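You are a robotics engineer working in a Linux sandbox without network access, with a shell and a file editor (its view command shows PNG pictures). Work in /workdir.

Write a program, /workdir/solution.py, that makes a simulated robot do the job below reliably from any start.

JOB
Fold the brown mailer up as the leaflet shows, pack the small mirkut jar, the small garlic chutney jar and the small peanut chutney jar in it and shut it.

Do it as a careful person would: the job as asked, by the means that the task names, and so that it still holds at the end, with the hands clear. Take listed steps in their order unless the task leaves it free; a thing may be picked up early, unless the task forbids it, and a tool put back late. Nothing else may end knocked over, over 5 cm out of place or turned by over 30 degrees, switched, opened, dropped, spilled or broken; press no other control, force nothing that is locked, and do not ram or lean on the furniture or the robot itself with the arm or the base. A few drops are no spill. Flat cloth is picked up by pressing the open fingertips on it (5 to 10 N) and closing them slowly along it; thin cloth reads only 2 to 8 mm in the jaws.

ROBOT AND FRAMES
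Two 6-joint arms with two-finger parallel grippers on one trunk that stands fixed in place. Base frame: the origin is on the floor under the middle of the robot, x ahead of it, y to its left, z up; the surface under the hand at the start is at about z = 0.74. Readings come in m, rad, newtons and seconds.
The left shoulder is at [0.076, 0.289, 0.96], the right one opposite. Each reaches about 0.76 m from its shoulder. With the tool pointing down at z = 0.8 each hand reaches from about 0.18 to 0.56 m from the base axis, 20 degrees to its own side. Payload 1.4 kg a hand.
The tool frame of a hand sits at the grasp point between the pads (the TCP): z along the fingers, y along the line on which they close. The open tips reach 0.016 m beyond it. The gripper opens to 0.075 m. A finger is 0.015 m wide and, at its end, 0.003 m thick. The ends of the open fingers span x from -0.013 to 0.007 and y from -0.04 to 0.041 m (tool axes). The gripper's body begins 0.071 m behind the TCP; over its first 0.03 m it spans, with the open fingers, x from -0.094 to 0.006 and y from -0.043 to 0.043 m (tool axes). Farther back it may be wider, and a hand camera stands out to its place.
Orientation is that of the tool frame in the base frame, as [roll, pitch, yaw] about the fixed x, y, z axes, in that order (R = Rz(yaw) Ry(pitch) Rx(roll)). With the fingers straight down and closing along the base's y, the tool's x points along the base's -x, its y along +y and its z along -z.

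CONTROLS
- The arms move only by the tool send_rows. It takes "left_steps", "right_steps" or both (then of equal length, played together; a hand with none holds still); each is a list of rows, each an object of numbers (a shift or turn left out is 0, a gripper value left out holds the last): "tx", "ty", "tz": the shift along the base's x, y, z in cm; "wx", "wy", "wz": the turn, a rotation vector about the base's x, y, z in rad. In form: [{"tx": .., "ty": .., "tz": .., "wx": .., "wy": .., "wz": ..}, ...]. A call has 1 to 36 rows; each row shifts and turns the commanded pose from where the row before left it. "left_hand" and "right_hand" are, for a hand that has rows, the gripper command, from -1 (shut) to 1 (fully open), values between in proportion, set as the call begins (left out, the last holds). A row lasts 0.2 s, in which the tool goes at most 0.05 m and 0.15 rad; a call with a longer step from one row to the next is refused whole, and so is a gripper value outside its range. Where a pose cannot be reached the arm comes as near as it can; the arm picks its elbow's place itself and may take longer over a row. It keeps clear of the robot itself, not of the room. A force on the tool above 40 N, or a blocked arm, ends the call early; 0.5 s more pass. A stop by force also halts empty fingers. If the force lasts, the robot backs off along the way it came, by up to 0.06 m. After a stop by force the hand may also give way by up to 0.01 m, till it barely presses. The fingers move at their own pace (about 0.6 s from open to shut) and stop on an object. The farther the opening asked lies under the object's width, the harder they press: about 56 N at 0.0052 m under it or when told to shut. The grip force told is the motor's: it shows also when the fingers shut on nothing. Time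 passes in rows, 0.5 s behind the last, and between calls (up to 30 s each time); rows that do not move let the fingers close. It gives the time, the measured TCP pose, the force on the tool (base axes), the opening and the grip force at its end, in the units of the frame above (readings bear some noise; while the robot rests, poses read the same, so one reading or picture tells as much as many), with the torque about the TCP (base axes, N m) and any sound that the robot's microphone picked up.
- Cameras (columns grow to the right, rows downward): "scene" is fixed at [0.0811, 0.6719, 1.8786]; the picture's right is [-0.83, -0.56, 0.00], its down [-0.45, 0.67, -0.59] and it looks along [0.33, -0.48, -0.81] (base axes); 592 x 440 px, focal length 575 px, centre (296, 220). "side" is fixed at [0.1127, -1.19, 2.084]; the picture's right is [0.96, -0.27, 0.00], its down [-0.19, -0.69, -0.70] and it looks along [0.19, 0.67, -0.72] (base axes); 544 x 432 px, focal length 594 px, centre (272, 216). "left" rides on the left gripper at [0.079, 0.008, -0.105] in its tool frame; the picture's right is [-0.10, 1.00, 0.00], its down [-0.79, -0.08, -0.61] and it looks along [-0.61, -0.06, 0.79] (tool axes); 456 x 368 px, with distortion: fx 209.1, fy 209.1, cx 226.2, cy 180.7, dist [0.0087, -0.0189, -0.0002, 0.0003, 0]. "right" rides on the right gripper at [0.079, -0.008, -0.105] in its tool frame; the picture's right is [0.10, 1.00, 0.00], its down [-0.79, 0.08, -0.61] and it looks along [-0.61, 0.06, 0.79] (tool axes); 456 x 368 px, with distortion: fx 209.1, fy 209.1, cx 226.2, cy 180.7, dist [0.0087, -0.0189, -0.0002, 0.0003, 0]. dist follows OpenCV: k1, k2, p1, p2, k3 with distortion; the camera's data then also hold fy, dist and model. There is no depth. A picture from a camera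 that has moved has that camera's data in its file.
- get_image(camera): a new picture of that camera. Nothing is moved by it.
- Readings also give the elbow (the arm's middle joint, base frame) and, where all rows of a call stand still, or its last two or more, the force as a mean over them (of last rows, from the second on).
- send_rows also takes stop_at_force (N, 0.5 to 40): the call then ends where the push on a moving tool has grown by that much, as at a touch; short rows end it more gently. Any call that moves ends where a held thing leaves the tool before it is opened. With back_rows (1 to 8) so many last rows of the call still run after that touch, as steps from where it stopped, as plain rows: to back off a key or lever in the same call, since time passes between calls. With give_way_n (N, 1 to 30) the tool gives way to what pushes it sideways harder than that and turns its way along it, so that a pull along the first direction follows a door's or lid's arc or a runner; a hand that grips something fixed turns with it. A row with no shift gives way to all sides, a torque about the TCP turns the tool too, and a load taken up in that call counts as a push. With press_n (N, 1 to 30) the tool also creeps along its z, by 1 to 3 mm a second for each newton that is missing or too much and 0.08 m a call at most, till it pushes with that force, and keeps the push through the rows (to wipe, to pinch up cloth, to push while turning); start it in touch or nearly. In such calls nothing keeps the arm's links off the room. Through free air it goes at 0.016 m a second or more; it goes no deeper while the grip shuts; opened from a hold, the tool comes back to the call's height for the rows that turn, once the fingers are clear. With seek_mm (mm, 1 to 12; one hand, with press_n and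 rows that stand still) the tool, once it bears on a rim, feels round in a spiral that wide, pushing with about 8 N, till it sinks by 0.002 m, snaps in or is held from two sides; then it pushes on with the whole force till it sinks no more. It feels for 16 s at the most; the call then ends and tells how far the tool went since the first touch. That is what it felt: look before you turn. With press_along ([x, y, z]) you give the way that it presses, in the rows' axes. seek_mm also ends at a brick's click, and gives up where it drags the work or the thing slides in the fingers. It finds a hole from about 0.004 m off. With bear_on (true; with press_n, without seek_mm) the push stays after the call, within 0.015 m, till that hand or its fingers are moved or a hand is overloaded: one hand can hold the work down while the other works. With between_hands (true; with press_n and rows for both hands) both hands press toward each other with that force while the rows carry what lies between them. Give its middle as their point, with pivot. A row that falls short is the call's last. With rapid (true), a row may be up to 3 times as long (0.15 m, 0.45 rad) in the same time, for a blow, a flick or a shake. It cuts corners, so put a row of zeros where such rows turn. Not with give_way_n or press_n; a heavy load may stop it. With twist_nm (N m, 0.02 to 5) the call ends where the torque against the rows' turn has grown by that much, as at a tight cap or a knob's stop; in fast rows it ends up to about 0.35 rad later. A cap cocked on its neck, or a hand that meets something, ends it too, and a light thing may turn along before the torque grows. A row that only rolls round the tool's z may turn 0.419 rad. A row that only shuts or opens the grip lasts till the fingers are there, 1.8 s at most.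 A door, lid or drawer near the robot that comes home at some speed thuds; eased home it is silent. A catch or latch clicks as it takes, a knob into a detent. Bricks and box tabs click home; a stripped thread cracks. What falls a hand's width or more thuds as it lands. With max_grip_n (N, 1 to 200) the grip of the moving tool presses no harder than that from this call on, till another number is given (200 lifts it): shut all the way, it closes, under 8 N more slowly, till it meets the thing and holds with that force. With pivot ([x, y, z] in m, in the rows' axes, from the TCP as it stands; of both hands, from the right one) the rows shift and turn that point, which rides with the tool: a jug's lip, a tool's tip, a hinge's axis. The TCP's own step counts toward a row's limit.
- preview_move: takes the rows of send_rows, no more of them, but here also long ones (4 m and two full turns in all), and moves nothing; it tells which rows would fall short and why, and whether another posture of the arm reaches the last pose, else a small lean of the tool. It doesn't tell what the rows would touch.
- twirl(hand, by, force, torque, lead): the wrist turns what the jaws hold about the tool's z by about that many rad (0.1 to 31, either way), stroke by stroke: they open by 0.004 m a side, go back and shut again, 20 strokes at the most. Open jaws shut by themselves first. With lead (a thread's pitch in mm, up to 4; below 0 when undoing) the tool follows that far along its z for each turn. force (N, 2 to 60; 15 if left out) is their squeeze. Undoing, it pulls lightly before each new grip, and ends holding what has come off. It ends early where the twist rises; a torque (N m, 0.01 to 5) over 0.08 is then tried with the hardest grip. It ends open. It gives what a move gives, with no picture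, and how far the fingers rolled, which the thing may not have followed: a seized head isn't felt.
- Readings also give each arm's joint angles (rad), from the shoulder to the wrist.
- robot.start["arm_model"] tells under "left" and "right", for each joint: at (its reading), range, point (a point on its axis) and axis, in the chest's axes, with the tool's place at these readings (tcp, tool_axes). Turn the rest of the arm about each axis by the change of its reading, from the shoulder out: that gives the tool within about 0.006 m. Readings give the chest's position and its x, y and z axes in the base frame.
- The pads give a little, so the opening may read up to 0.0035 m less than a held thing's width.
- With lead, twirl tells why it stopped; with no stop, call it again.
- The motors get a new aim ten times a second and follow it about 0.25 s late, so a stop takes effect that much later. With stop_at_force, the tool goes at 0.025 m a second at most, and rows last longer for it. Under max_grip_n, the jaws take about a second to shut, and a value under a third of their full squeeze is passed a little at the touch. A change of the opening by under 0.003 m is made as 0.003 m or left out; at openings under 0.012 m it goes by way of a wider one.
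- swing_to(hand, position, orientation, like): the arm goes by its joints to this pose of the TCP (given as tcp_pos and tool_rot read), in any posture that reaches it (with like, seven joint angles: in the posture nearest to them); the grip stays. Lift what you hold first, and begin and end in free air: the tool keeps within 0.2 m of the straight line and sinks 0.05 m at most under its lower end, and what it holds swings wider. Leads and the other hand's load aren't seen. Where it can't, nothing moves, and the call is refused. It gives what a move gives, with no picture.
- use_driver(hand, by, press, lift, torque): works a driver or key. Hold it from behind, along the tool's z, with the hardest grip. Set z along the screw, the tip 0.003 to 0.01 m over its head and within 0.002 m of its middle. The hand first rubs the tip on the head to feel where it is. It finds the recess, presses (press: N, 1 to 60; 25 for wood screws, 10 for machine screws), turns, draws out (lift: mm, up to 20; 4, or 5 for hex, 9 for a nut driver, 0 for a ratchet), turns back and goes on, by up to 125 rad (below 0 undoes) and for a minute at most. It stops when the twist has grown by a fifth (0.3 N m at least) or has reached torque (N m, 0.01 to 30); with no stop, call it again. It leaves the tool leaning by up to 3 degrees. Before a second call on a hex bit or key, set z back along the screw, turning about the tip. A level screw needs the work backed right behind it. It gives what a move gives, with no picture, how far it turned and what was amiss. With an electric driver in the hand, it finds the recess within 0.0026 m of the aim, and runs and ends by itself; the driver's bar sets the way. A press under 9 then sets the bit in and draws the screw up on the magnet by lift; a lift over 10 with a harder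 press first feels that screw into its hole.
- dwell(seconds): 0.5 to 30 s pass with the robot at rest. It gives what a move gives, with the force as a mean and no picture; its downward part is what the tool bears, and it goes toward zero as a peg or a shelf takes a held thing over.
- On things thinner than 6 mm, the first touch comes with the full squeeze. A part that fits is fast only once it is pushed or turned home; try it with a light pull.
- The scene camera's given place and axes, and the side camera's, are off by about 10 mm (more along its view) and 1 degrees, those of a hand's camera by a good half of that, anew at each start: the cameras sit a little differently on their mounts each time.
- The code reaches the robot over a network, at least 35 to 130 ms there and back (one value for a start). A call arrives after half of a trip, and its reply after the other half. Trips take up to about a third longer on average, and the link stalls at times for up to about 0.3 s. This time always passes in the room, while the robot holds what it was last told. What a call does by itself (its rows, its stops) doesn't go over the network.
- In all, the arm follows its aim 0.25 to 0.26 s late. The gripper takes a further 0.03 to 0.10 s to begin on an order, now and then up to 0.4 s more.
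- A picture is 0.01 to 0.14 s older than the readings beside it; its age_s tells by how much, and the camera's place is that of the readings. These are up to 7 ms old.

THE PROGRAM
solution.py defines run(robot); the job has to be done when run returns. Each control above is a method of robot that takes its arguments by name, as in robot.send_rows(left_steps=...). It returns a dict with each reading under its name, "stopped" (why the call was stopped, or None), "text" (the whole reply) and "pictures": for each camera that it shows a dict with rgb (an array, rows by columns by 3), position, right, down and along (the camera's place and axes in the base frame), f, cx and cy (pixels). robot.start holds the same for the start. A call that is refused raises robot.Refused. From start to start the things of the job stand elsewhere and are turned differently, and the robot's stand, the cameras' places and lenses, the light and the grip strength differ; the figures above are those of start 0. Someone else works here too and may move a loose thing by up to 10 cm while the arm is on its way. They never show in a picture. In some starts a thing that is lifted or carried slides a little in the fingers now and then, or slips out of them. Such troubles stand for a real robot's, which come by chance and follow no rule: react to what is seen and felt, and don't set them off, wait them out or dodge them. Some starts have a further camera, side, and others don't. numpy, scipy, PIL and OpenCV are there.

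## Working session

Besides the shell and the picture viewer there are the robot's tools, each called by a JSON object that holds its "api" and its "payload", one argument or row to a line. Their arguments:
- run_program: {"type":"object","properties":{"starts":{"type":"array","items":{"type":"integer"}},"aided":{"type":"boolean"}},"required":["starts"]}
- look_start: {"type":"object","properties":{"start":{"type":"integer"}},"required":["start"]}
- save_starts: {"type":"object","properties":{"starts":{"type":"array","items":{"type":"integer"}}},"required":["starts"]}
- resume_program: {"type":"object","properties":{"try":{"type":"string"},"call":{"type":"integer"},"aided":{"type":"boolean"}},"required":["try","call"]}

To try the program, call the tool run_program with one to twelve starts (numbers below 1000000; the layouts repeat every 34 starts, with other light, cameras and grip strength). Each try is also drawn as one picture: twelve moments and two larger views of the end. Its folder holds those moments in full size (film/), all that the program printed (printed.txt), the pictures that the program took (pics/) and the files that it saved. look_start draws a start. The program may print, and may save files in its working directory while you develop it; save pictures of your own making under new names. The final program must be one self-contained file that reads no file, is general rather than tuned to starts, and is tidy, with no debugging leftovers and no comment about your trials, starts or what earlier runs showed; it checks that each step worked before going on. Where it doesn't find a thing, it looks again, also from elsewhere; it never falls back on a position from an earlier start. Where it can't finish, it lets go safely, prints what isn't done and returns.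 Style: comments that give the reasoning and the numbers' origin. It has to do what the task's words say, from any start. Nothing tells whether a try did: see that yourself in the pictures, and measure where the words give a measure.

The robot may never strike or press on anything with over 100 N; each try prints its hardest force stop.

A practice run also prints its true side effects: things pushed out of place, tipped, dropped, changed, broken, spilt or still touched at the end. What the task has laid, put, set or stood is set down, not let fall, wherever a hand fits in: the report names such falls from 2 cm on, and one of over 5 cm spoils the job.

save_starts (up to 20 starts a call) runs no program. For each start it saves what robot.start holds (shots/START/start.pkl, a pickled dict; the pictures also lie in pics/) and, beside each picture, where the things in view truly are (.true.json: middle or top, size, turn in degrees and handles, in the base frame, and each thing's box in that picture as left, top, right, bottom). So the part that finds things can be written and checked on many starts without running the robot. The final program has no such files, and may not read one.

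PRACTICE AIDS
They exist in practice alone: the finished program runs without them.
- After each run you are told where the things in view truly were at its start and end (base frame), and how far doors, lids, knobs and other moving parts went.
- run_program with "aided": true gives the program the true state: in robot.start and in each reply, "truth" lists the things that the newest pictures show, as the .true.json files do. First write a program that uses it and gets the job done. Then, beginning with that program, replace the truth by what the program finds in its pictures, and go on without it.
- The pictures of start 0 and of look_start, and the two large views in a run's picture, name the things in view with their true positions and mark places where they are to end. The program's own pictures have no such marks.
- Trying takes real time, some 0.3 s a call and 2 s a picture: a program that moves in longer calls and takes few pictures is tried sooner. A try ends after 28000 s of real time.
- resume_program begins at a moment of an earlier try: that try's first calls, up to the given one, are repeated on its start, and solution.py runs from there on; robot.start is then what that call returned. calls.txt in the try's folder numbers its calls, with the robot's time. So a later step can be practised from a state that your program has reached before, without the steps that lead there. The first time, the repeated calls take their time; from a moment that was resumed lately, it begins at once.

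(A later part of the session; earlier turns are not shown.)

```bash
cd /workdir; cat src/g_job.py tools/dbg.py
```

```text
# ---------------------------------------------------------------- the job

class Job(Steps):
    """The steps in their order, each checked and tried again if it fell short."""

    def __init__(self, rig):
        self.rig, self.angles = rig, dict.fromkeys(PANELS, 0)
        self.box = self.table = self.tray = self.tray_home = None
        self.window = EARLY

    def calibrate(self):
        for _ in range(3):
            result = calibrate(self.rig, find_blank(self.rig) if self.box is None else self.box)
            if result:
                self.box, views = result
                return views
            self.box = None
        raise Unfinished('the arms could not be calibrated on the flat mailer')

    def survey(self):
        """Pictures of the table's right part."""
        views = []
        for point, heading, lean in (((0.27, -0.27, 0.98), 0, 0), ((0.42, -0.42, 0.95), 50, 10), ((0.45, -0.12, 0.95), -60, 15)):
            self.rig.swing({self.rig.right: hand(point, heading, lean)}, hold=2)
            views.append(self.rig.look('right'))
        return views

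    def slide_tray(self, goal):
        self.tray = slide(self.rig, [self.rig.right], RIM, lambda tray: [tray, goal], self.tray,
                          lambda view, tray: fit_tray([view], tray), 0.014)

    def slide_blank(self):
        goal = self.table.work_place(EARLY)
        self.box = slide(self.rig, self.rig.arms.values(), SLOTS, lambda box: self.table.blank_way(box, goal, self.tray),
                         self.box, lambda view, box: fit_mailer([view], box, self.angles), 0.012)

    def slide_box(self):
        """Take the mailer by its front wall and bring it back to the work place."""
        goal, front = self.table.work_place(self.window), self.angles['front']
        c, s = cs(front)
        wall = Handle([hand(mm(-56.5 - 42 * c, y, 42 * s), 0, 90 - front, spin, side=side)
                       for side in (0, 15, -15, 30, -30) for y in (-30, 30) for spin in (90, -90)], 0.036, 0, 0)
        self.box = slide(self.rig, self.rig.arms.values(), wall, lambda box: [box, goal], self.box,
                         lambda view, box: fit_mailer([view], box, self.angles), 0.015)

    def make_room(self):
        """Slide the tray out of the way and the blank to where both hands reach it."""
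        views, right = self.calibrate(), self.rig.right
        more = self.survey()
        self.tray = self.tray_home = find_tray(more)
        if self.tray is None:
            raise Unfinished('the tray with the jars is not to be seen')
        self.table = Table(views + more, self.box, self.tray)
        way = self.table.blank_way(self.box, self.table.work_place(EARLY))
        aside = next(self.table.tray_places(self.tray, way, right.pivots[0]), None)
        if aside is None:
            raise Unfinished('there is no room to fold the mailer')
        self.slide_tray(aside)
        begin = self.box
        self.slide_blank()
        if apart(begin, self.box) > 0.04:  # the arms' errors differ from place to place
            self.calibrate()

    def back_off(self):
        """Let go, draw the fingers out along their length and lift the hands."""
        rig = self.rig
        for arm in rig.arms.values():
            arm.resync()
        rig.grip({arm: min(arm.gap + 0.02, MAX_GAP) for arm in rig.arms.values()})
        for arm in rig.arms.values():
            out = arm.tool @ pose(p=-0.06 * Z)
            try:
                rig.move({arm: [out, raised(out, np.clip(1000 * (TABLE + 0.16 - out[2, 3]), 0, 120))]}, speed=0.1)
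            except Blocked:
                pass

    def review(self):
        """Look at the mailer, and bring it back if it has strayed from the work place."""
        self.go_home()
        self.locate()
        self.recentre()

    def recentre(self):
        place, (_, least, most) = np.r_[self.box[:2, 3], yaw_of(self.box)], self.window
        if ((place < least) | (place > most)).any() and self.angles['lid'] < 45:
            G.tag = 'recentre'
            self.slide_box() if self.angles['front'] > 40 else self.slide_blank()
            self.go_home()
            self.locate()

    def ensure(self, what, done, step, *args, tries=3):
        """Do a step until it is seen to be done."""
        for _ in range(tries):
            if done():
                return
            G.tag = what
            try:
                step(*args)
            except Blocked as reason:
                print('BLOCKED', reason)
                self.back_off()
            self.review()
        if not done():
            raise Unfinished(what)

    def bent(self, panel, least):
        return lambda: self.angles[panel] >= least

    def fold_up(self):
        pairs = (self.rig.right, self.rig.left), (self.rig.left, self.rig.right)
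        self.ensure('raise front', self.bent('front', 35), self.raise_front)
        self.ensure('set front', self.bent('front', 79), self.set_front)
        self.ensure('raise back', self.bent('back', 80), self.raise_back)
        for worker, holder in pairs:
            self.ensure(worker.side + ' back ear', self.bent(worker.side + ' back ear', 68), self.fold_back_ear, worker, holder)
            self.ensure(worker.side + ' front ear', self.bent(worker.side + ' front ear', 68), self.fold_front_ear, worker, holder)
        self.ensure('nudge back', self.bent('back', 78), self.nudge_back)
        self.window = LATE
        self.recentre()
        for worker, holder in pairs:
            self.ensure(worker.side + ' side', self.bent(worker.side + ' rim', 84), self.fold_side, worker, holder, tries=1)

    def fold_side(self, worker, holder):
        self.lift_side(worker, holder)
        self.roll_side(worker, holder)

    def find_jar(self, name):
        """Middle of a jar's lid: from over the tray or, failing that, from all round."""
        arm = self.rig.right
        middle = self.tray[:3, 3]
        self.rig.swing({arm: hand(middle + mm(0, 0, 190), arm.bearing(middle), 12, at=mm(-40, 0, 16))}, hold=2, gaps={arm: MAX_GAP})
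        top = search_jar([self.rig.look(arm.side)], name)
        top = search_jar(self.survey(), name) if top is None else top
        if top is None:
            raise Unfinished(f'the {name} jar is not to be seen')
        return top

    def packed(self, name, y):
        top = fit_jar([self.rig.look(side) for side in self.rig.arms], name, apply(self.box, mm(2, y, 47)))
        return top is not None and (np.abs(apply(inverse(self.box), top)[:2]) < (0.04, 0.07)).all()

    def pack(self):
        for name, y in zip(JARS, (48, 0, -48)):
            self.ensure(name, lambda: self.packed(name, y), self.pack_jar, name, y)

    def close_up(self):
        pairs = (self.rig.right, self.rig.left), (self.rig.left, self.rig.right)
        self.ensure('tuck', self.bent('tuck', 62), self.fold_tuck, tries=1)
        for worker, holder in pairs:
            self.ensure(worker.side + ' wing', self.bent(worker.side + ' wing', 87), self.fold_wing, worker, holder, tries=2)
        self.ensure('shut', self.bent('lid', 85), self.shut, tries=2)

    def tidy(self):
        if apart(self.tray, self.tray_home) > 0.025:
            self.slide_tray(self.tray_home)
        park(self.rig)


# ---------------------------------------------------------------- DEV ONLY
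import pickle, os, time
np.set_printoptions(precision=1,suppress=True,linewidth=200)
SH={'front wall':'F','back wall':'B','right front ear':'rfe','left front ear':'lfe','right back ear':'rbe','left back ear':'lbe','right outer wall':'rO','right wall top':'rT','right inner wall':'rI','left outer wall':'lO','left wall top':'lT','left inner wall':'lI','lid':'L','right lid wing':'rW','left lid wing':'lW','tuck flap':'T'}
LONG={'F':'front','B':'back','rfe':'right front ear','lfe':'left front ear','rbe':'right back ear','lbe':'left back ear','rO':'right outer','rT':'right rim','rI':'right inner','lO':'left outer','lT':'left rim','lI':'left inner','L':'lid','rW':'right wing','lW':'left wing','T':'tuck'}
class G: n=0; gauge=np.eye(4); ang={}; seen={}
_take=Rig.take
def take(self,reply):
    _take(self,reply)
    for t in reply.get('truth',[]): G.seen[t['name']]=t
    extra={k:v for k,v in reply.items() if not any(k.endswith(e) for e in ('stopped','so far','text','_pos','_rot','force','moment','_gap','angles','elbow','z of','position','axes','truth','pictures','arm_model')) and k!='t'}
    if extra: print('   extra',extra)
    if reply.get('stopped'): print('   STOP',reply['stopped'])
Rig.take=take
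def truth(rig): return {t['name']:t for t in rig.reply.get('truth',[])}
def true_box(rig):
    m=truth(rig).get('brown mailer') or G.seen['brown mailer']; return G.gauge@on_table(*m['centre'][:2],m['yaw']+90)
def true_angles(rig): return {LONG[v]:G.seen['brown mailer '+k]['now'] for k,v in SH.items() if 'brown mailer '+k in G.seen}
def say(rig,tag='',*arms,box=None):
    T=truth(rig); o=f"[{rig.reply['t']:.0f}] {tag}: "
    if 'brown mailer' in T: m=T['brown mailer']; o+=f"({m['centre'][0]*1e3:.0f},{m['centre'][1]*1e3:.0f},{m['centre'][2]*1e3-741:.0f}) y{m['yaw']+90:.0f} t{m['tilt']} "
    o+=' '.join(f"{v}{'=' if 'brown mailer '+k in T else '~'}{G.seen['brown mailer '+k]['now']:.0f}" for k,v in SH.items() if 'brown mailer '+k in G.seen and abs(G.seen['brown mailer '+k]['now'])>1.5 and v not in getattr(G,'hide',()))
    for a in arms:
        b=true_box(rig) if box is None else box; e=offset(a.aim,a.tool); Rb=b[:3,:3]
        o+=f"\n    {a.side[0]} tip{apply(inverse(b)@a.tool,[0,0,TIP])*1e3} lag{a.lag@Rb*1e3}{np.degrees(e[3:]@Rb).round()} E{a.effort@Rb} g{a.gap*1e3:.1f}"
    print(o)
def snap(rig,tag,cams=('scene','side','left','right'),box=None):
    out={};Ts={}
    for c in cams:
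        if c not in rig.fixed and c not in rig.arms: continue
        r=rig.robot.get_image(camera=c); out[c]=r['pictures'][c]; Ts[c]=rig.fixed[c] if c in rig.fixed else rig.arms[c].tool@rig.arms[c].mount
        if 'truth' in r:
            rig.reply['truth']=r['truth']
            for t in r['truth']: G.seen[t['name']]=t
    d=dict(pics=out,Ts=Ts,last={k:v for k,v in rig.reply.items() if k!='pictures'},tools={s:(a.tool,a.gap) for s,a in rig.arms.items()},gauge=G.gauge,ang=true_angles(rig))
    if box is not None: d['centre']=box[:3,3]+[0,0,.04]; d['box']=box
    elif G.seen: d['box']=true_box(rig)
    pickle.dump(d,open(f'snap_{G.n:02d}_{tag.replace(" ","_")}.pkl','wb')); G.n+=1
def startno(): return os.getcwd().split('start')[-1].split('_')[0]
def begin(robot):
    robot=Counted(robot); rig=Rig(robot); rig.take(robot.start); G.rig=rig
    for t in robot.start.get('truth',[]): G.seen[t['name']]=t
    return rig
def regauge(rig,box):
    G.gauge=np.eye(4); G.gauge=box@inverse(true_box(rig)); print('gauge',offset(box,inverse(G.gauge)@box)*[1e3,1e3,1e3,57,57,57])
    for a in rig.arms.values(): print(' ',a.side,len(a.sightings),np.degrees(a.errors[:6]),a.errors[6:9]*1e3,np.degrees(a.errors[9:]))
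def err(A,B): e=offset(A,B); return np.r_[e[:2]*1e3,(np.degrees(e[5])+90)%180-90]
_cal=Arm.calibrate
def _cal2(self):
    self.worst=_cal(self); return self.worst
Arm.calibrate=_cal2

_cf=Arm.command_for
def command_for(self,T,q):
    o=_cf(self,T,q); G.miss=max(getattr(G,'miss',0),o[2]); return o
Arm.command_for=command_for
_mv=Rig.move
def move(self,*a,**k):
    G.miss=0; o=_mv(self,*a,**k)
    if G.miss>0.002: print(f'   MISS {G.miss*1e3:.0f} mm')
    return o
Rig.move=move


# ---- collision cloud of a hand (tool frame) and arm
from scipy.spatial import cKDTree, ConvexHull
def _hull(P,step=.006):
    P=np.array(P,float)/1e3; out=[]
    for s in ConvexHull(P).simplices:
        a,b,c=P[s]; n=int(max(np.linalg.norm(b-a),np.linalg.norm(c-a),np.linalg.norm(c-b))/step)+1
        out+=[a+(b-a)*i/n+(c-a)*j/n for i in range(n+1) for j in range(n+1-i)]
    return np.unique(np.round(np.array(out)/.002),axis=0)*.002
_F=_hull([(x,y,z) for x0,x1,t,z in((-6,7,2.7,16),(-25,7,7.4,-11),(-41,7,17,-34),(-55,7,21,-46),(-94,7,23,-64)) for x in(x0,x1) for y in(0,t)])
_c=[(np.cos(a),np.sin(a)) for a in np.arange(0,6.28,.524)]
_B=np.vstack([_hull([(x,y,z) for x in(-94,6) for y in(-45,45) for z in(-68,-101)]),_hull([(-44+34*c,34*s,z) for c,s in _c for z in(-101,-200)]),
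   _hull([(x,y,z) for x in(72,98) for y in(-20,20) for z in(-97,-124)]),_hull([(x,y,z) for x in(0,80) for y in(-6,6) for z in(-110,-124)])])
def cloud(arm,T,gap,q=None):
    P=apply(T,np.vstack([_B,_F+[0,gap/2,0],(_F+[0,gap/2,0])*[1,-1,1]]))
    if q is not None:
        _,pv,ax=arm.chain(q); j4=apply(T,mm(-44,0,-166)); ex=[]
        for a,b,r in((pv[2],pv[3],.035),(pv[3],j4,.042)):
            u=unit(np.cross(b-a,[.3,.5,.8])); v=np.cross(unit(b-a),u)
            ex+=[a+(b-a)*t+r*(c*u+s*v) for t in np.linspace(-.1,1.1,16) for c,s in _c]
        out=-np.cross(ax[3],unit(j4-pv[3])); v=np.cross(out,ax[3])
        ex+=[j4+out*t+r*(c*ax[3]+s*v) for t,r in((.03,.038),(.045,.038),(.06,.038),(.075,.038),(.088,.038),(.1,.034),(.103,.018)) for c,s in _c]
        P=np.vstack([P,ex])
    return P
def deck(P): return np.maximum(P[:,0]-.15,P[:,2]-.845).min()
def clear(A,B): return cKDTree(A).query(B,distance_upper_bound=.2)[0].min()
_play=Rig.play
def play(self,plans,gaps,options):
    t0=time.process_time(); n=len(next(iter(plans.values()))); worst=(1,0); low=dk=1
    if getattr(G,'check',True):
      for i in sorted(set(list(range(n-1,0,-4)))):
        C=[]
        for a in (self.left,self.right):
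            c,q=plans[a][i] if a in plans else (a.command,a.command_q); C.append(cloud(a,c,gaps.get(a,a.gap),q))
            T=a.true(c,q); T[2,3]+=max(0,TABLE-apply(T,[0,0,TIP])[2]); low=min(low,apply(T,_B)[:,2].min()-TABLE)
        dk=min(dk,deck(C[0]),deck(C[1]))
        d,j=cKDTree(C[0][::3]).query(C[1][::3],distance_upper_bound=.2); k=d.argmin()
        if d[k]<worst[0]: worst=(d[k],i,*[apply(inverse((plans[a][i] if a in plans else (a.command,))[0]),P)*1e3 for a,P in((self.left,C[0][::3][j[k]]),(self.right,C[1][::3][k]))])
      if worst[0]<.008: print(f'   CLOSE hands {worst[0]*1e3:.0f} mm at row {worst[1]}/{n} l{worst[2].round()} r{worst[3].round()}')
      if dk<.01: print(f'   DECK {dk*1e3:.0f} mm')
      if low<.012: print(f'   LOW body {low*1e3:.0f} mm')
    o=_play(self,plans,gaps,options)
    G.log=getattr(G,'log',[])+[(a.side,a.command_q,a.q,a.force,np.array(self.reply[a.side+'_moment'])) for a in plans]; pickle.dump(G.log,open('log.pkl','wb'))
    return o
Rig.play=play

# ---- checkpoints: mark(job,'name') saves; resume('RUN','name') restores when run through resume_program
class Counted:
    def __init__(s,r,n=0): s._r=r; G.calls=n; s.start=r.start; s.Refused=r.Refused
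    def __getattr__(s,k):
        f=getattr(s._r,k)
        def g(*a,**kw): G.calls+=1; return f(*a,**kw)
        return g
def mark(rig,name,*state):
    d={k:v for k,v in vars(rig).items() if k not in('robot','arms','left','right')}
    pickle.dump((d,{s:vars(a) for s,a in rig.arms.items()},state,G.calls,G.gauge,G.seen),open(f'mark_{name}.pkl','wb')); print(f'== {name} call {G.calls}')
def restore(robot,run,name):
    import glob
    d,arms,state,n,G.gauge,G.seen=pickle.load(open(glob.glob(f'/workdir/runs/{run}_*/mark_{name}.pkl')[0],'rb'))
    rig=Rig.__new__(Rig); vars(rig).update(d); rig.arms={s:Arm.__new__(Arm) for s in arms}
    for s in arms: vars(rig.arms[s]).update(arms[s])
    for a in rig.arms.values(): a.load=getattr(a,'load',np.zeros(3)); a.lead=getattr(a,'lead',np.zeros(6)); a.limits[2,0]=.35
    rig.left,rig.right=rig.arms.values(); rig.robot=Counted(robot,n)
    if 'truth' in robot.start: rig.reply['truth']=robot.start['truth']
    return (rig,*state)
up=lambda T,z: pose(p=z*Z/1e3)@T
cs=lambda a:(np.cos(np.radians(a)),np.sin(np.radians(a)))

def _locate(self):
    if not getattr(G,'dry',0): snap(self.rig,getattr(G,'tag','loc'),('left','right','scene'))
    self.box=true_box(self.rig); self.angles=dict.fromkeys(PANELS,0)|true_angles(self.rig); say(self.rig,'LOCATE '+getattr(G,'tag',''))
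Job.locate=_locate
Job.note=lambda self,tag,*arms: say(self.rig,tag,*arms,box=self.box)
def jmark(job,name): mark(job.rig,name,{k:(vars(v) if k=='table' else v) for k,v in vars(job).items() if k!='rig'})
def jrestore(robot,run,name):
    rig,d=restore(robot,run,name); job=Job.__new__(Job); vars(job).update(d); job.rig=G.rig=rig
    if 'table' in d: job.table=Table.__new__(Table); vars(job.table).update(d['table'])
    return job
def ang(rig,*k): a=true_angles(rig); return ' '.join(f"{n}={a[LONG[n]]:.1f}" for n in k if LONG[n] in a)

def _nj(self,name,seen):
    if f'small {name} jar' in G.seen: print('   jar err',(seen-apply(G.gauge,np.array(G.seen[f'small {name} jar']['centre'])+[0,0,.022]))*1e3)
Job.note_jar=_nj
_jc=Job.calibrate
def _jc2(self):
    o=_jc(self); print('cal',[(len(a.sightings),round(float(a.worst)*1e3,1)) for a in self.rig.arms.values()]); regauge(self.rig,self.box); G.views=o; return o
Job.calibrate=_jc2
_ft,_fm=fit_tray,fit_mailer
def fit_tray(views,T):
    T=_ft(views,T); print('   tray',T[:2,3]*1e3,round(yaw_of(T)),'err',err(T,true_tray())); return T
def fit_mailer(views,T,A):
    T=_fm(views,T,A); print('   mailer',T[:2,3]*1e3,round(yaw_of(T)),'err',err(T,true_box(G.rig))); return T
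_look=Rig.look
def look(self,camera):
    picture=self.robot.get_image(camera=camera)
    if 'truth' in picture:
        self.reply['truth']=picture['truth']
        for t in picture['truth']: G.seen[t['name']]=t
    picture=picture['pictures'][camera]
    v=View(picture,self.fixed[camera] if camera in self.fixed else self.arms[camera].tool@self.arms[camera].mount)
    G.looks=getattr(G,'looks',0)+1; pickle.dump((picture,v.T,dict(G.seen),G.gauge),open(f'look_{G.looks:03d}_{camera}.pkl','wb')); return v
Rig.look=look
_ens=Job.ensure
def ensure(self,what,*a,**k):
    jmark(self,what.replace(' ','_')); return _ens(self,what,*a,**k)
Job.ensure=ensure
def whole(job,parts=('make_room','review','fold_up','pack','close_up','tidy')):
    import traceback
    try:
        for p in parts:
            getattr(job,p)()
            if p=='make_room': cv2.imwrite('free.png',(job.table.free*255).astype('u1').T[::-1,::-1])
            if p in('pack','close_up'): jars(job); G.hide=TRAY
        print('DONE')
    except Exception as e:
        traceback.print_exc(file=open('tb.txt','w')); print('FAILED',repr(e),traceback.extract_tb(e.__traceback__)[-1][1:3])
    print('\n'*1900)
def jars(job):
    b=inverse(true_box(job.rig))@G.gauge
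    print('   jars',[(apply(b,t['centre'])*1e3,t.get('tilt')) for k,t in G.seen.items() if k.endswith(' jar') and 'small' in k])

TRAY='F B rfe lfe rbe lbe rO rT rI lO lT lI'.split()
def sync(rig):
    "after a replay: provoke a stop so that command = measured pose"
    for k in range(6):
        r=rig.robot.send_rows(left_steps=[{'tz':.4}]*3,right_steps=[{'tz':.4,'tx':.1}]*3,stop_at_force=.5); rig.take(r)
        if r['stopped']: break
    for a in rig.arms.values(): a.resync()
def note(tag,*arms):
    if hasattr(G,'rig'): say(G.rig,tag,*arms)
def true_tray():
    J=np.array([G.seen[f'small {k} jar']['centre'] for k in('mirkut','garlic chutney','peanut chutney')]); c=J.mean(0); d=J[np.argmax(np.linalg.norm(J-c,axis=1))]-c
    return G.gauge@on_table(*c[:2],np.degrees(np.arctan2(d[1],d[0])))
```

```bash
cd /workdir; cat src/c_view.py
```

```text
# ---------------------------------------------------------------- pictures

CELL = 0.005  # maps of the table have x along their rows
GROUND = np.stack(np.broadcast_arrays(np.arange(0, 1.1, CELL)[None], np.arange(-0.7, 0.85, CELL)[:, None], TABLE), -1)


def cells(points):
    return (np.asarray(points)[..., :2] - GROUND[0, 0, :2]) / CELL


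def sample(image, uv):
    """Bilinear samples of an image; NaN outside it."""
    grid = uv.reshape(-1, uv.shape[-2], 2).astype('f')
    values = cv2.remap(image, grid[..., 0], grid[..., 1], cv2.INTER_LINEAR,
                       borderMode=cv2.BORDER_CONSTANT, borderValue=(np.nan,) * 3)
    return values.reshape(uv.shape[:-1] + image.shape[2:])


def given_pose(picture):
    axes = np.column_stack([picture['right'], picture['down'], picture['along']])
    return pose(Rotation.from_matrix(axes).as_matrix(), picture['position'])


def peak(response, positions, width):
    """Strength and sub-sample position of each row's highest peak."""
    top = response.max(1)
    near = np.abs(np.arange(response.shape[1]) - response.argmax(1)[:, None]) < width
    weight = np.maximum(response - 0.5 * top[:, None], 0) * near
    return top, (weight * positions).sum(1) / (weight.sum(1) + 1e-9)


# Hues are log(red / green) and log(blue / green), which a change of light hardly alters.
TABLE_HUE, CARD_HUE, GREY_HUE = (-0.19, -0.17), (0.19, -0.30), (0, 0)


def balanced(rgb):
    """The picture without its camera's colour cast, at the brightness that gives the table a green of 100.

    A cast shifts all hues alike: it is the shift that puts most pixels on the known hues.
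    """
    pixels = np.log(rgb[::3, ::3].reshape(-1, 3) + 3)
    pixels = pixels[(pixels.min(1) > np.log(35)) & (pixels.max(1) < np.log(240))]
    hues, step = pixels[:, ::2] - pixels[:, 1:2], 0.01
    counts = np.histogram2d(*hues.T, bins=[np.arange(-0.605, 0.61, step)] * 2)[0]
    counts = cv2.GaussianBlur(counts, (0, 0), 1.5)
    casts = np.arange(-18, 19)
    votes = sum(weight * np.sqrt(counts[np.ix_(casts + 60 + round(r / step), casts + 60 + round(b / step))])
                for (r, b), weight in ((TABLE_HUE, 1), (CARD_HUE, 1), (GREY_HUE, 0.3)))
    cast = casts[list(np.unravel_index(votes.argmax(), votes.shape))] * step
    table = np.linalg.norm(hues - cast - TABLE_HUE, axis=1) < 0.05
    level = np.exp(np.percentile(pixels[table, 1], 65)) if table.any() else 100
    return rgb * (100 / level / np.exp([cast[0], 0, cast[1]])).astype('f')


class View:
    """A picture, freed of cast and distortion, with the best known pose of its camera."""

    def __init__(self, picture, T):
        self.T = T
        self.K = np.array([[picture['f'], 0, picture['cx']], [0, picture.get('fy', picture['f']), picture['cy']], [0, 0, 1]])
        rgb = cv2.GaussianBlur(picture['rgb'].astype('f'), (0, 0), 0.6)
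        if 'dist' in picture:
            maps = cv2.initUndistortRectifyMap(self.K, np.array(picture['dist'], float), None, self.K,
                                               rgb.shape[1::-1], cv2.CV_32FC1)
            rgb = cv2.remap(rgb, *maps, cv2.INTER_LINEAR, borderMode=cv2.BORDER_REPLICATE)
        self.rgb = balanced(rgb)
        red, green, _ = cv2.split(self.rgb)
        # Red less green over brightness hardly depends on the light: about +0.07 on the
        # card, -0.065 on the table, +0.02 on the tray and 0 on the robot.
        self.warmth = (red - green) / (self.rgb.sum(-1) + 15)

    def card(self):
        """1 on card, -1 on the table and on white things, 0 on the dark robot, which may hide either."""
        white = ramp(self.rgb.max(-1), 135, 165) * ramp(self.warmth, 0.055, 0.035)
        return (ramp(self.warmth, 0.02, 0.055) - np.maximum(self.green(), white)).astype('f')

    def green(self):
        return ramp(self.warmth, -0.014, -0.049).astype('f')

    def lid(self, colour):
        """1 where a pixel has the hue of this jar's lid, 0 elsewhere."""
        red, green, blue = cv2.split(np.log(self.rgb + 3))
        # Glare moves a hue straight toward grey. Wood, the strongest other hue, lies 0.55 from grey.
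        direction = np.degrees(np.arctan2(green - blue, red - green))
        return (ramp(np.abs(direction - colour), 13, 8) * ramp(np.hypot(green - blue, red - green), 0.6, 0.8)).astype('f')

    def project(self, points, T=None):
        v = apply(inverse(self.T if T is None else T), points) @ self.K.T
        return np.clip(v[..., :2] / np.maximum(v[..., 2:], 1e-4), -5000, 5000)

    def draw(self, polygons, canvas=None, value=1):
        """The picture of these flat polygons: `value` inside them, 0 elsewhere."""
        canvas = np.zeros(self.warmth.shape, 'u1') if canvas is None else canvas
        P = self.K @ inverse(self.T)[:3]
        for polygon in polygons:
            v = apply(P, polygon)
            depth = v[:, 2] - 0.02
            if depth.min() < 0:  # cut off what lies behind the camera
                later = np.roll(depth, -1)
                cuts = v + (np.roll(v, -1, 0) - v) * (depth / (depth - later + 1e-12))[:, None]
                v = np.stack([v, cuts], 1)[np.c_[depth > 0, depth * later < 0]]
            if len(v):
                cv2.fillPoly(canvas, [(16 * v[:, :2] / v[:, 2:] + 0.5).astype('i')], value, shift=4)
        return canvas

    def chart(self, image, height=0):
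        """An image of this camera as a map of the level `height` over the table; 0 where unseen."""
        return np.nan_to_num(sample(image, self.project(GROUND + height * Z)))

    def across(self, points, tangents, outward, T=None):
        """Pixels of edge points, and unit pixel normals that point to the outward side."""
        uv = self.project(points, T)
        t = self.project(points + 1e-4 * tangents, T) - uv
        n = np.c_[t[:, 1], -t[:, 0]] / (np.linalg.norm(t, axis=1)[:, None] + 1e-12)
        return uv, n * np.sign(((self.project(points + 1e-4 * outward, T) - uv) * n).sum(1))[:, None]


def search_blank(view, yaws=range(-180, 180, 4)):
    """Pose of the flat blank in one picture and the share of it that matched.

    The picture is drawn as a map of the table, and the die-cut is slid over that map:
    it should cover card, with table all round it.
    """
    half = 66  # 0.33 m either way holds the blank and its margin
    warmth = view.chart(view.warmth)
    card = (ramp(warmth, 0.03, 0.055) * ramp(warmth, 0.14, 0.11)).astype('f')  # redder is wood
    table = ramp(warmth, -0.015, -0.045).astype('f')
    best = (-np.inf, None)
    for yaw in yaws:
        inside = np.zeros((2 * half + 1,) * 2, 'f')
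        for panel in PANELS.values():
            corners = (panel.outline @ turn(Z, yaw).T)[:, :2] / CELL + half
            cv2.fillPoly(inside, [np.round(corners * 16).astype('i')], 1, shift=4)
        margin = cv2.dilate(inside, np.ones((9, 9))) - inside
        score = (cv2.filter2D(card, -1, inside - 1.5 * margin, borderType=cv2.BORDER_CONSTANT)
                 + cv2.filter2D(table, -1, margin - 1.5 * inside, borderType=cv2.BORDER_CONSTANT))
        score /= inside.sum() + margin.sum()
        j, i = np.unravel_index(score.argmax(), score.shape)
        if score[j, i] > best[0]:
            best = (score[j, i], on_table(*GROUND[j, i, :2], yaw))
    return best[1], best[0]


def sight_blank(view, box, T, reaches=(12, 8, 5, 3, 3)):
    """Camera pose from the flat blank's outline, beginning at T.

    Returns the pose and the square root of its information matrix, or None if too
    little of the outline fits. reaches: how many pixels each round searches.
    """
    points, normals = apply(box, EDGE_POINTS), EDGE_NORMALS @ box[:3, :3].T
    # A near edge ends at the card's underside, a far edge at its upper side.
    points[:, 2] -= CARD / 2 * np.sign(((T[:3, 3] - points) * normals).sum(1))
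    first, slack = T, np.diag(1 / np.r_[[0.02] * 3, [0.06] * 3] ** 2)
    for reach in reaches:
        uv, n = view.across(points, np.cross(Z, normals), normals, T)
        s = np.arange(-reach - 3, reach + 3.1, 0.5)
        v = sample(view.warmth, uv[:, None] + s[:, None] * n[:, None])
        step = np.where((v[:, :-12] > 0.035) & (v[:, 12:] < -0.025), v[:, 4:-8] - v[:, 8:-4], 0)
        strength, shift = peak(np.nan_to_num(step), s[6:-6], 5)
        ok = strength > 0.025
        if ok.sum() < 70:
            return None
        found = uv + shift[:, None] * n
        for _ in range(4):
            def misses(x):
                return ((view.project(points[ok], nudged(T, x)) - found[ok]) * n[ok]).sum(1)
            r = misses(np.zeros(6))
            J, w = jacobian(misses, np.zeros(6), r), 1 / (1 + (5 * r / reach) ** 2)
            information = J.T @ (J * w[:, None]) + slack
            T = nudged(T, -np.linalg.solve(information, J.T @ (w * r) + slack @ offset(T, first)))
    if np.mean(np.abs(r) < 1) < 0.75:
        return None
    # Edges are good to about 0.6 px; the joints' play adds some 0.3 mm and 2 mrad.
    spread = 0.36 * np.linalg.inv(information) + np.diag(np.r_[[3e-4] * 3, [2e-3] * 3] ** 2)
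    return T, np.linalg.cholesky(np.linalg.inv(spread)).T


def finger_outline():
    """Points, tangents and outward directions of the open fingers' outline (tool frame),
    as the hand's camera sees it: up the pad's slanted edge, over the tip, down the back."""
    corners = np.array([mm(-38.1, 0, -30), mm(-5.9, 0, 16), mm(7.3, 0, 16),
                        mm(7.3, 2.7, 16), mm(7.3, 7.4, -11), mm(7.3, 16.9, -34)]) + MAX_GAP / 2 * Y
    rows = []
    for s in (1, -1):
        c = corners * [1, s, 1]
        for a, b, n, out in zip(c, c[1:], (12, 3, 2, 8, 12), (-s * Y, -s * Y, Z, s * Y, s * Y)):
            rows += [(a + t * (b - a), unit(b - a), out) for t in np.linspace(0, 1, n + 2)[1:-1]]
    return [np.array(column) for column in zip(*rows)]


def sight_fingers(views, mount):
    """The camera's pose on the tool, from the dark open fingers in its own pictures.

    The mean of several pictures blurs all but the fingers. mount is the given pose,
    which is good to about 5 mm and half a degree.
    """
    view = views[0]
    points, tangents, outward = finger_outline()
    light = np.log(np.mean([v.rgb for v in views], 0).max(-1) + 10)
    soft = cv2.GaussianBlur(light, (0, 0), 1.0)
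    shifts = np.stack(np.meshgrid(*[np.arange(-27, 28, 1.5)] * 2), -1).reshape(-1, 1, 2)
    best = (-np.inf, None)
    for closer in np.arange(-0.015, 0.016, 0.003):
        uv, n = view.across(points, tangents, outward, mount @ pose(p=closer * Z))
        contrast = sample(soft, shifts + uv + 2.5 * n) - sample(soft, shifts + uv - 2.5 * n)
        score = np.nansum(np.clip(contrast, -0.3, 0.4), 1)
        if score.max() > best[0]:
            sideways = -shifts[score.argmax(), 0] * (0.125 - closer) / view.K[0, 0]  # fingers at 0.125 m
            best = (score.max(), np.r_[mount[:3, :3] @ np.r_[sideways, closer], 0, 0, 0])
    x = best[1]
    for reach in (5, 3, 2):
        uv, n = view.across(points, tangents, outward, nudged(mount, x))
        s = np.arange(-reach - 1, reach + 1.1, 0.25)
        v = np.exp(sample(light, uv[:, None] + s[:, None] * n[:, None]))
        strength, shift = peak(np.nan_to_num((v[:, 8:] - v[:, :-8]) / v.mean(1)[:, None]), s[4:-4], 6)
        found, ok = uv + shift[:, None] * n, strength > 0.15
        x = least_squares(lambda x: np.r_[((view.project(points, nudged(mount, x)) - found) * n).sum(1) * ok / 0.4,
                                          x / np.r_[[0.005] * 3, [0.008] * 3]],
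                          x, loss='soft_l1', x_scale=1e-3).x
    return nudged(mount, x)



def climb(score, x, steps, rounds=5):
    """The nearest peak of score(x) and its height, by steps along the axes that halve each round."""
    x, best = np.array(x, float), score(x)
    for size in 0.5 ** np.arange(rounds):
        for _ in range(8):
            begin = x
            for step in [*np.diag(steps) * size, *np.diag(steps) * -size, None]:
                step = x - begin if step is None else step  # last, go on along the ridge just found
                while step.any() and (value := score(x + step)) > best:
                    x, best = x + step, value
            if x is begin:
                break
    return x, best


def cover(views, masks, polygons):
    """The sum of the masks over the pixels that these polygons cover."""
    return sum(cv2.sumElems(cv2.copyTo(mask, view.draw(polygons)))[0] for view, mask in zip(views, masks))


def faces(box, angles):
    """The mailer's panels as polygons in the room."""
    frames = fold(angles)
    return [apply(box @ frames[name], panel.outline) for name, panel in PANELS.items()]


def fit_mailer(views, box, angles):
    """The mailer's pose from its outline, beginning at `box`."""
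    masks = [view.card() for view in views]
    x, _ = climb(lambda x: cover(views, masks, faces(on_table(*x), angles)), [*box[:2, 3], yaw_of(box)], [0.016, 0.016, 4], 6)
    return on_table(*x)


# ---------------------------------------------------------------- jars and tray

# The jars in the order of the task, each with the direction of its lid's hue from grey:
# red, orange and yellow, like their labels.
JARS = {'mirkut': 13, 'garlic chutney': 58, 'peanut chutney': 80}
JAR_RADIUS, JAR_HEIGHT, TRAY_FLOOR = 0.0235, 0.044, 0.004
RING = np.array([(*cs(angle), 0) for angle in range(0, 360, 20)])
TRAY_RIM = np.array([mm(sx * 123, sy * 48, 14) + mm(*cs(angle + start), 0) * 12
                     for sx, sy, start in ((1, 1, 0), (-1, 1, 90), (-1, -1, 180), (1, -1, 270))
                     for angle in (0, 30, 60, 90)])


def search_jar(views, name):
    """Middle of a standing jar's lid, or None: a disc of its colour that all views put in
    one place at the lid's height, with tray or table round it."""
    def mean(image, radius):
        n = int(radius / CELL)
        disc = cv2.getStructuringElement(cv2.MORPH_ELLIPSE, (2 * n + 1,) * 2).astype('f')
        return cv2.filter2D(image, -1, disc / disc.sum())
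    scores = []
    for view in views:
        lid = view.chart(view.lid(JARS[name]), TRAY_FLOOR + JAR_HEIGHT)
        green = view.chart(view.green())
        scores.append((mean(lid, 0.02) - 1.2 * mean(lid, 0.045)) * ramp(mean(green, 0.1), 0.05, 0.2))
    score = np.clip(scores, 0, None).sum(0)
    j, i = np.unravel_index(score.argmax(), score.shape)
    return GROUND[j, i] + (TRAY_FLOOR + JAR_HEIGHT) * Z if score[j, i] > 0.3 else None


def fit_jar(views, name, top):
    """Middle of a standing jar's lid near `top`, or None if its colour isn't there."""
    masks = [2 * view.lid(JARS[name]) - 1 for view in views]

    def lid(x):  # 9 mm deep
        return [np.r_[x, top[2] - depth] + JAR_RADIUS * RING for depth in (0, 0.0045, 0.009)]
    x, score = climb(lambda x: cover(views, masks, lid(x)), top[:2], [0.012, 0.012])
    return np.r_[x, top[2]] if score > 0.2 * sum(view.draw(lid(x)).sum() for view in views) > 0 else None


def fit_tray(views, tray):
    """The tray's pose from its outline against the table, beginning at `tray`."""
    # The dark fingers and the jars hide the outline: they count for neither side.
    masks = [(np.clip((v.warmth + 0.022) / 0.03, -1, 1) * (v.warmth < 0.05) * ramp(v.rgb.max(-1), 45, 60)).astype('f')
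             for v in views]
    x, _ = climb(lambda x: cover(views, masks, [apply(on_table(*x), TRAY_RIM * [1, 1, k]) for k in (0, 0.5, 1)]),
                 [*tray[:2, 3], yaw_of(tray)], [0.016, 0.016, 8])
    return on_table(*x)


def find_tray(views):
    """The tray's pose, or None. The jars stand in a row along it."""
    lids = np.array([lid for name in JARS if (lid := search_jar(views, name)) is not None])
    if len(lids) < 2:
        return None
    along = np.linalg.svd(lids - lids.mean(0))[2][0]
    return fit_tray(views, on_table(*lids.mean(0)[:2], np.degrees(np.arctan2(along[1], along[0]))))
```

```bash
cd /workdir; cat src/e_setup.py
```

```text
# ---------------------------------------------------------------- calibration

def sign(arm):
    return 1 if arm.side == 'left' else -1


def parked(arm):
    """A high pose beside the work, clear of the other arm."""
    return hand((0.27, sign(arm) * 0.46, 0.97), heading=sign(arm) * 25)


def park(rig, *arms):
    rig.swing({arm: parked(arm) for arm in arms or rig.arms.values()}, hold=1, gaps=dict.fromkeys(arms, MAX_GAP))


def find_blank(rig):
    """The flat blank's pose, to within some centimetres."""
    def best(cameras):
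        return max((search_blank(rig.look(camera)) for camera in cameras), key=lambda found: found[1])
    box, share = best([*rig.fixed, 'left'])
    for y in (0.3, 0.05, 0.5):
        if share > 0.55:
            break
        rig.swing({rig.left: hand((0.32, y, 0.97), 0, 12), rig.right: parked(rig.right)}, hold=2)
        box, share = max((box, share), best([*rig.fixed, 'left']), key=lambda found: found[1])
    if share < 0.4:
        raise Unfinished('the flat mailer is not to be seen')
    return box


def viewpoints(arm, box):
    """Poses from which the hand's camera sees most of the blank, with every joint in
    a different place each time, so that their errors can be told apart."""
    s, shoulder = sign(arm), arm.pivots[0]
    middle = apply(box, mm(30, 0, 0))
    bearing = arm.bearing(middle)
    far = np.clip(np.linalg.norm((middle - shoulder)[:2]), 0.33, 0.47)
    for swing, radius, height, heading, lean, spin in (
            (0, far - 0.06, 0.17, 0, 0, 0), (22, far, 0.10, -70, 15, 0), (12, far + 0.03, 0.09, -30, 35, 70),
            (-3, far + 0.05, 0.10, 0, 25, -60), (-14, far - 0.03, 0.12, 30, 15, 20), (5, far - 0.12, 0.11, -10, 10, 0)):
        point = np.r_[shoulder[:2] + radius * np.array(cs(bearing + s * swing)), TABLE + height]
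        yield hand(point, bearing + s * heading, lean, s * spin)


def calibrate_arm(rig, arm, box):
    """Fit the arm's errors to sightings of the blank from several postures.

    Returns the pictures, or None if the sightings are too few or disagree, as they do
    when the blank is moved meanwhile.
    """
    views, arm.sightings = [], []
    for T in viewpoints(arm, box):
        if arm.ease(T) < 0:
            continue
        rig.swing({arm: T}, hold=2, gaps={arm: MAX_GAP})
        view = rig.look(arm.side)
        seen, _ = search_blank(view, yaw_of(box) + np.arange(-12, 13, 3))
        sighting = sight_blank(view, box, box @ inverse(seen) @ view.T)
        if sighting:
            view.T = sighting[0]
            views.append(view)
            arm.sightings.append((arm.reading, arm.q, *sighting))
            arm.calibrate()
    park(rig, arm)
    if len(views) < 4:
        return None
    arm.mount = sight_fingers(views, arm.mount)
    return views if arm.calibrate() < 0.005 else None


def calibrate(rig, box):
    """Bring both arms into one frame by the flat blank, which lies near `box`.

    Returns the blank's pose in that frame and the hands' pictures, or None.
    """
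    park(rig)
    views = []
    for arm in rig.arms.values():
        more = calibrate_arm(rig, arm, box)
        if more is None:
            return None
        views += more
    # What the errors of both feet have in common is an error of `box`.
    feet = np.array([apply(arm.foot(arm.errors), arm.pivots[0]) for arm in rig.arms.values()])
    given = np.array([arm.pivots[0] for arm in rig.arms.values()])
    across = feet[0] - feet[1]
    shift = pose(p=(given - feet).mean(0) * [1, 1, 0]) @ about(feet.mean(0), exp(Z * np.arctan2(across[0], across[1])))
    for arm in rig.arms.values():
        arm.sightings = [(reading, q, shift @ seen, weight) for reading, q, seen, weight in arm.sightings]
        arm.calibrate()
    for view in views:
        view.T = shift @ view.T
    return shift @ box, views


# ---------------------------------------------------------------- making room

def paint(polygons):
    """The cells of the map that these polygons cover."""
    canvas = np.zeros(GROUND.shape[:2], 'u1')
    for polygon in polygons:
        cv2.fillPoly(canvas, [(16 * cells(polygon) + 0.5).astype('i')], 1, shift=4)
    return canvas > 0


def distances(free):
    """For each cell, how far it lies inside the free area (below 0: outside)."""
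    inside, outside = (cv2.distanceTransform(m.astype('u1'), cv2.DIST_L2, 5) for m in (free, ~free))
    return (inside - outside) * np.float32(CELL)


def clearance(room, poses, points):
    return np.nan_to_num(sample(room, cells([apply(T, points) for T in poses])), nan=-1).min()


def apart(A, B):
    """The distance between two poses on the table; a radian counts as 0.15 m, the reach of a flap."""
    step = offset(A, B)
    return np.linalg.norm(step[:2]) + 0.15 * abs(step[5])


def stations(way, step=0.03):
    """Poses along a way, `step` apart at most."""
    poses = [way[0]]
    for A, B in zip(way, way[1:]):
        n = int(apart(A, B) / step) + 1
        poses += [blend(A, B, (k + 1) / n) for k in range(n)]
    return poses


# Where both hands reach the folds, as x, y and yaw: the best place, and the least and the most
# that will do. Up to the ears the mailer may lie nearer; later the arms would meet the deck.
EARLY = (0.41, 0.12, 4), (0.335, 0.07, -2), (0.432, 0.145, 13)
LATE = (0.42, 0.12, 3), (0.403, 0.07, -4), (0.438, 0.148, 10)
# What the right hand sweeps low over the table beside the mailer, with 20 mm to spare for its drift.
WORK_AREA = np.array([mm(x, y, 0) for x, y in ((-220, 0), (-220, -315), (60, -315), (130, -270), (130, -175), (310, -175), (310, 0))])


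class Table:
    """The free part of the table, as the hands' cameras have seen it."""

    def __init__(self, views, box, tray):
        green = np.max([view.chart(view.green()) for view in views], 0) > 0.6
        green = cv2.morphologyEx(green.astype('u1'), cv2.MORPH_OPEN, np.ones((3, 3)))
        free = (green > 0) | paint(faces(box, {}) + [apply(tray, TRAY_RIM * 1.1)])
        self.free = cv2.morphologyEx(free.astype('u1'), cv2.MORPH_CLOSE, np.ones((7, 7))) > 0
        self.edge = GROUND[0, np.argmax(green.sum(0) > 20), 0]
        # The blank may hang over the front edge, as far as the robot's deck. The table
        # next to the robot is bare, also where no picture shows it.
        x, y = GROUND[..., 0], GROUND[..., 1]
        self.room = distances(self.free | (x > 0.14) & (x < max(0.4, self.edge + 0.05)) & (y > -0.3))

    def work_place(self, window):
        """The window's best place, as near as the table's edge and, for the flat blank, the leaflet allow."""
        x, y, yaw = window[0]
        x = max(x, self.edge + 0.085)
        while window is EARLY and x > 0.345 and clearance(self.room, [on_table(x, y, yaw)], EDGE_POINTS) < 0.008:
            x -= 0.005
        return on_table(x, y, yaw)

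    def blank_way(self, box, goal, tray=None):
        """The way for the flat blank, straight or by one detour, that keeps clearest."""
        room = self.room if tray is None else np.minimum(self.room, distances(~paint([apply(tray, TRAY_RIM)])))
        ways = [[box, goal]] + [[box, on_table(*blend(box, goal, t)[:2, 3] + [dx, 0], yaw_of(blend(box, goal, u))), goal]
                                for t in (0, 0.5, 1) for u in (0, 0.5, 1) for dx in (0, -0.025, 0.025)]
        return max(ways, key=lambda way: min(clearance(room, stations(way), EDGE_POINTS[::3]), 0.008)
                   - 0.02 * sum(map(apart, way, way[1:])) - 0.001 * len(way))

    def tray_places(self, tray, way, foot):
        """Places for the tray, the nearest first, where it is out of the way of the blank and the
        hands and its jars are in easy reach of the arm whose foot is given."""
        blank = [paint(faces(T, {})) for T in stations(way)]
        table, before = distances(self.free), distances(~blank[0])
        after = np.minimum(distances(~np.any(blank, 0)) - 0.015, distances(~paint([apply(way[-1], WORK_AREA)])))
        rim = np.linspace(TRAY_RIM, np.roll(TRAY_RIM, 1, 0), 4).reshape(-1, 3)
        ends = np.array([mm(82, 0, 0), mm(-82, 0, 0)])
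        least = min(0.005, clearance(np.minimum(table, before), [tray], rim))
        steps = np.arange(-0.24, 0.241, 0.015)
        moves = np.stack(np.meshgrid(steps, steps, np.arange(-90, 91, 10)), -1).reshape(-1, 3)
        for dx, dy, dyaw in moves[np.argsort(np.hypot(*moves.T[:2]) + 0.002 * np.abs(moves[:, 2]))]:
            T = on_table(tray[0, 3] + dx, tray[1, 3] + dy, yaw_of(tray) + dyaw)
            jars = apply(T, ends)
            # A jar has to go into the box at a lean under 28 degrees, with which an arm reaches 0.55 m.
            if (jars[:, 0].min() > min(0.32, apply(tray, ends)[:, 0].min() - 1e-3)
                    and np.linalg.norm((jars - foot)[:, :2], axis=1).max() < 0.54
                    and clearance(after, [T], rim) > 0 and clearance(table, [T], rim) >= least
                    and clearance(np.minimum(table, before), stations([tray, T]), rim) > least - 0.005):
                yield T


# ---------------------------------------------------------------- sliding things

class Handle:
    """How a thing is taken to slide it: tool poses in its frame, the best first, the
    opening on the way there, the opening that holds it, and the push down on it (N)."""

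    def __init__(self, grips, open_gap, gap, press):
        self.grips, self.open_gap, self.gap, self.press = grips, open_gap, gap, press

    def choose(self, arms, way):
        """The arm and the grip that serve best for the whole way, or None."""
        best, choice = 0.03, None
        for rank, grip in enumerate(self.grips):
            for arm in arms:
                worst = 0.35 - 0.15 * rank / len(self.grips)  # more room in the joints than that is no gain
                for T in [raised(way[0], 70), raised(way[-1], 70), *stations(way, 0.12)]:
                    if worst > best:
                        worst = min(worst, arm.ease(T @ grip))
                if worst > best:
                    best, choice = worst, (arm, grip)
        return choice


# Fingertips slip on card as easily as card does on the table, so their corners go into
# the two slots beside one crease, 5.5 mm wide and 36 to 84 mm apart, and spread there.
SLOTS = Handle([hand(mm(0, s * 91.7 - np.sign(heading), 0.6), heading, lean, at=mm(7.3, 0, 16))
                for lean in (30, 22, 38) for s in (1, -1) for heading in (90, -90)], 0.058, MAX_GAP, 6)
# The tray is pinched by its rim, best at a long side, where the friction's lever is short.
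RIM = Handle([on_table(0, 0, yaw) @ pose(p=-TABLE * Z) @ hand(mm(x, y, 5), heading, lean, side=side, at=mm(7.3, 0, 16))
              for x, y, yaws in ((0, 58.5, (0, 180)), (41, 58.5, (0, 180)), (-41, 58.5, (0, 180)), (0, 133.5, (90, -90)))
              for side in (0, 12, -12) for lean in (10, 25, 40) for yaw in yaws for heading in (0, 180)], 0.026, 0, 1)


def slide(rig, arms, handle, plan, place, find, within):
    """Slide the thing at `place` along plan(place) until it is `within` that way's end.

    find(view, place) tells from a picture where it is. Returns its pose.
    """
    for _ in range(5):
        way = plan(place)
        if apart(place, way[-1]) < within:
            break
        # If no grip lasts the whole way, go a part of it.
        while not (choice := handle.choose(arms, way)):
            if apart(way[0], way[-1]) < 0.02:
                raise Unfinished('a thing to be slid is out of reach')
            way = way[:2] if len(way) > 2 else [place, blend(*way, 0.5)]
        arm, grip = choice
        rig.swing({other: parked(other) for other in rig.arms.values()} | {arm: raised(place @ grip, 130)}, gaps={arm: handle.open_gap})
        rig.move({arm: raised(place @ grip, 60)}, speed=0.12)
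        rig.settle(arm)
        place = find(rig.look(arm.side), place)
        if apart(place, way[0]) < 0.025:  # else it has been moved meanwhile
            drag(rig, arm, handle, [T @ grip for T in stations([place, *way[1:]])])
            place = find(rig.look(arm.side), way[-1])
        rig.move({arm: raised(arm.aim, 70)})
        note('slid', arm)
    return place


def drag(rig, arm, handle, path):
    rig.move({arm: raised(path[0], 16)}, speed=0.08)
    rig.settle(arm, within=0.001)
    rig.move({arm: path[0]}, speed=0.04)
    arm.load = np.r_[arm.load[:2], -handle.press]
    rig.move({arm: path[0]}, speed=0.04, hold=1)
    note('down', arm)
    rig.grip({arm: handle.gap}, max_grip_n=45, hold=4)
    note('held', arm)
    for T in path[1:]:
        rig.move({arm: T}, speed=0.07)
        arm.load = np.r_[np.clip(arm.effort[:2], -7, 7), -handle.press]
        note('drag', arm)
    # The wrist is soft about the fingers' axis: turn on by what it has given.
    rig.move({arm: nudged(path[-1], np.r_[np.zeros(5), offset(path[-1], arm.tool)[5]])}, speed=0.05, hold=1)
    end, arm.load = arm.tool, np.zeros(3)
    rig.move({arm: end}, speed=0.05)
    rig.move({arm: [end, raised(end, 70)]}, speed=0.1, hold=1, gaps={arm: handle.open_gap})


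def note(tag, *arms):
    pass
```

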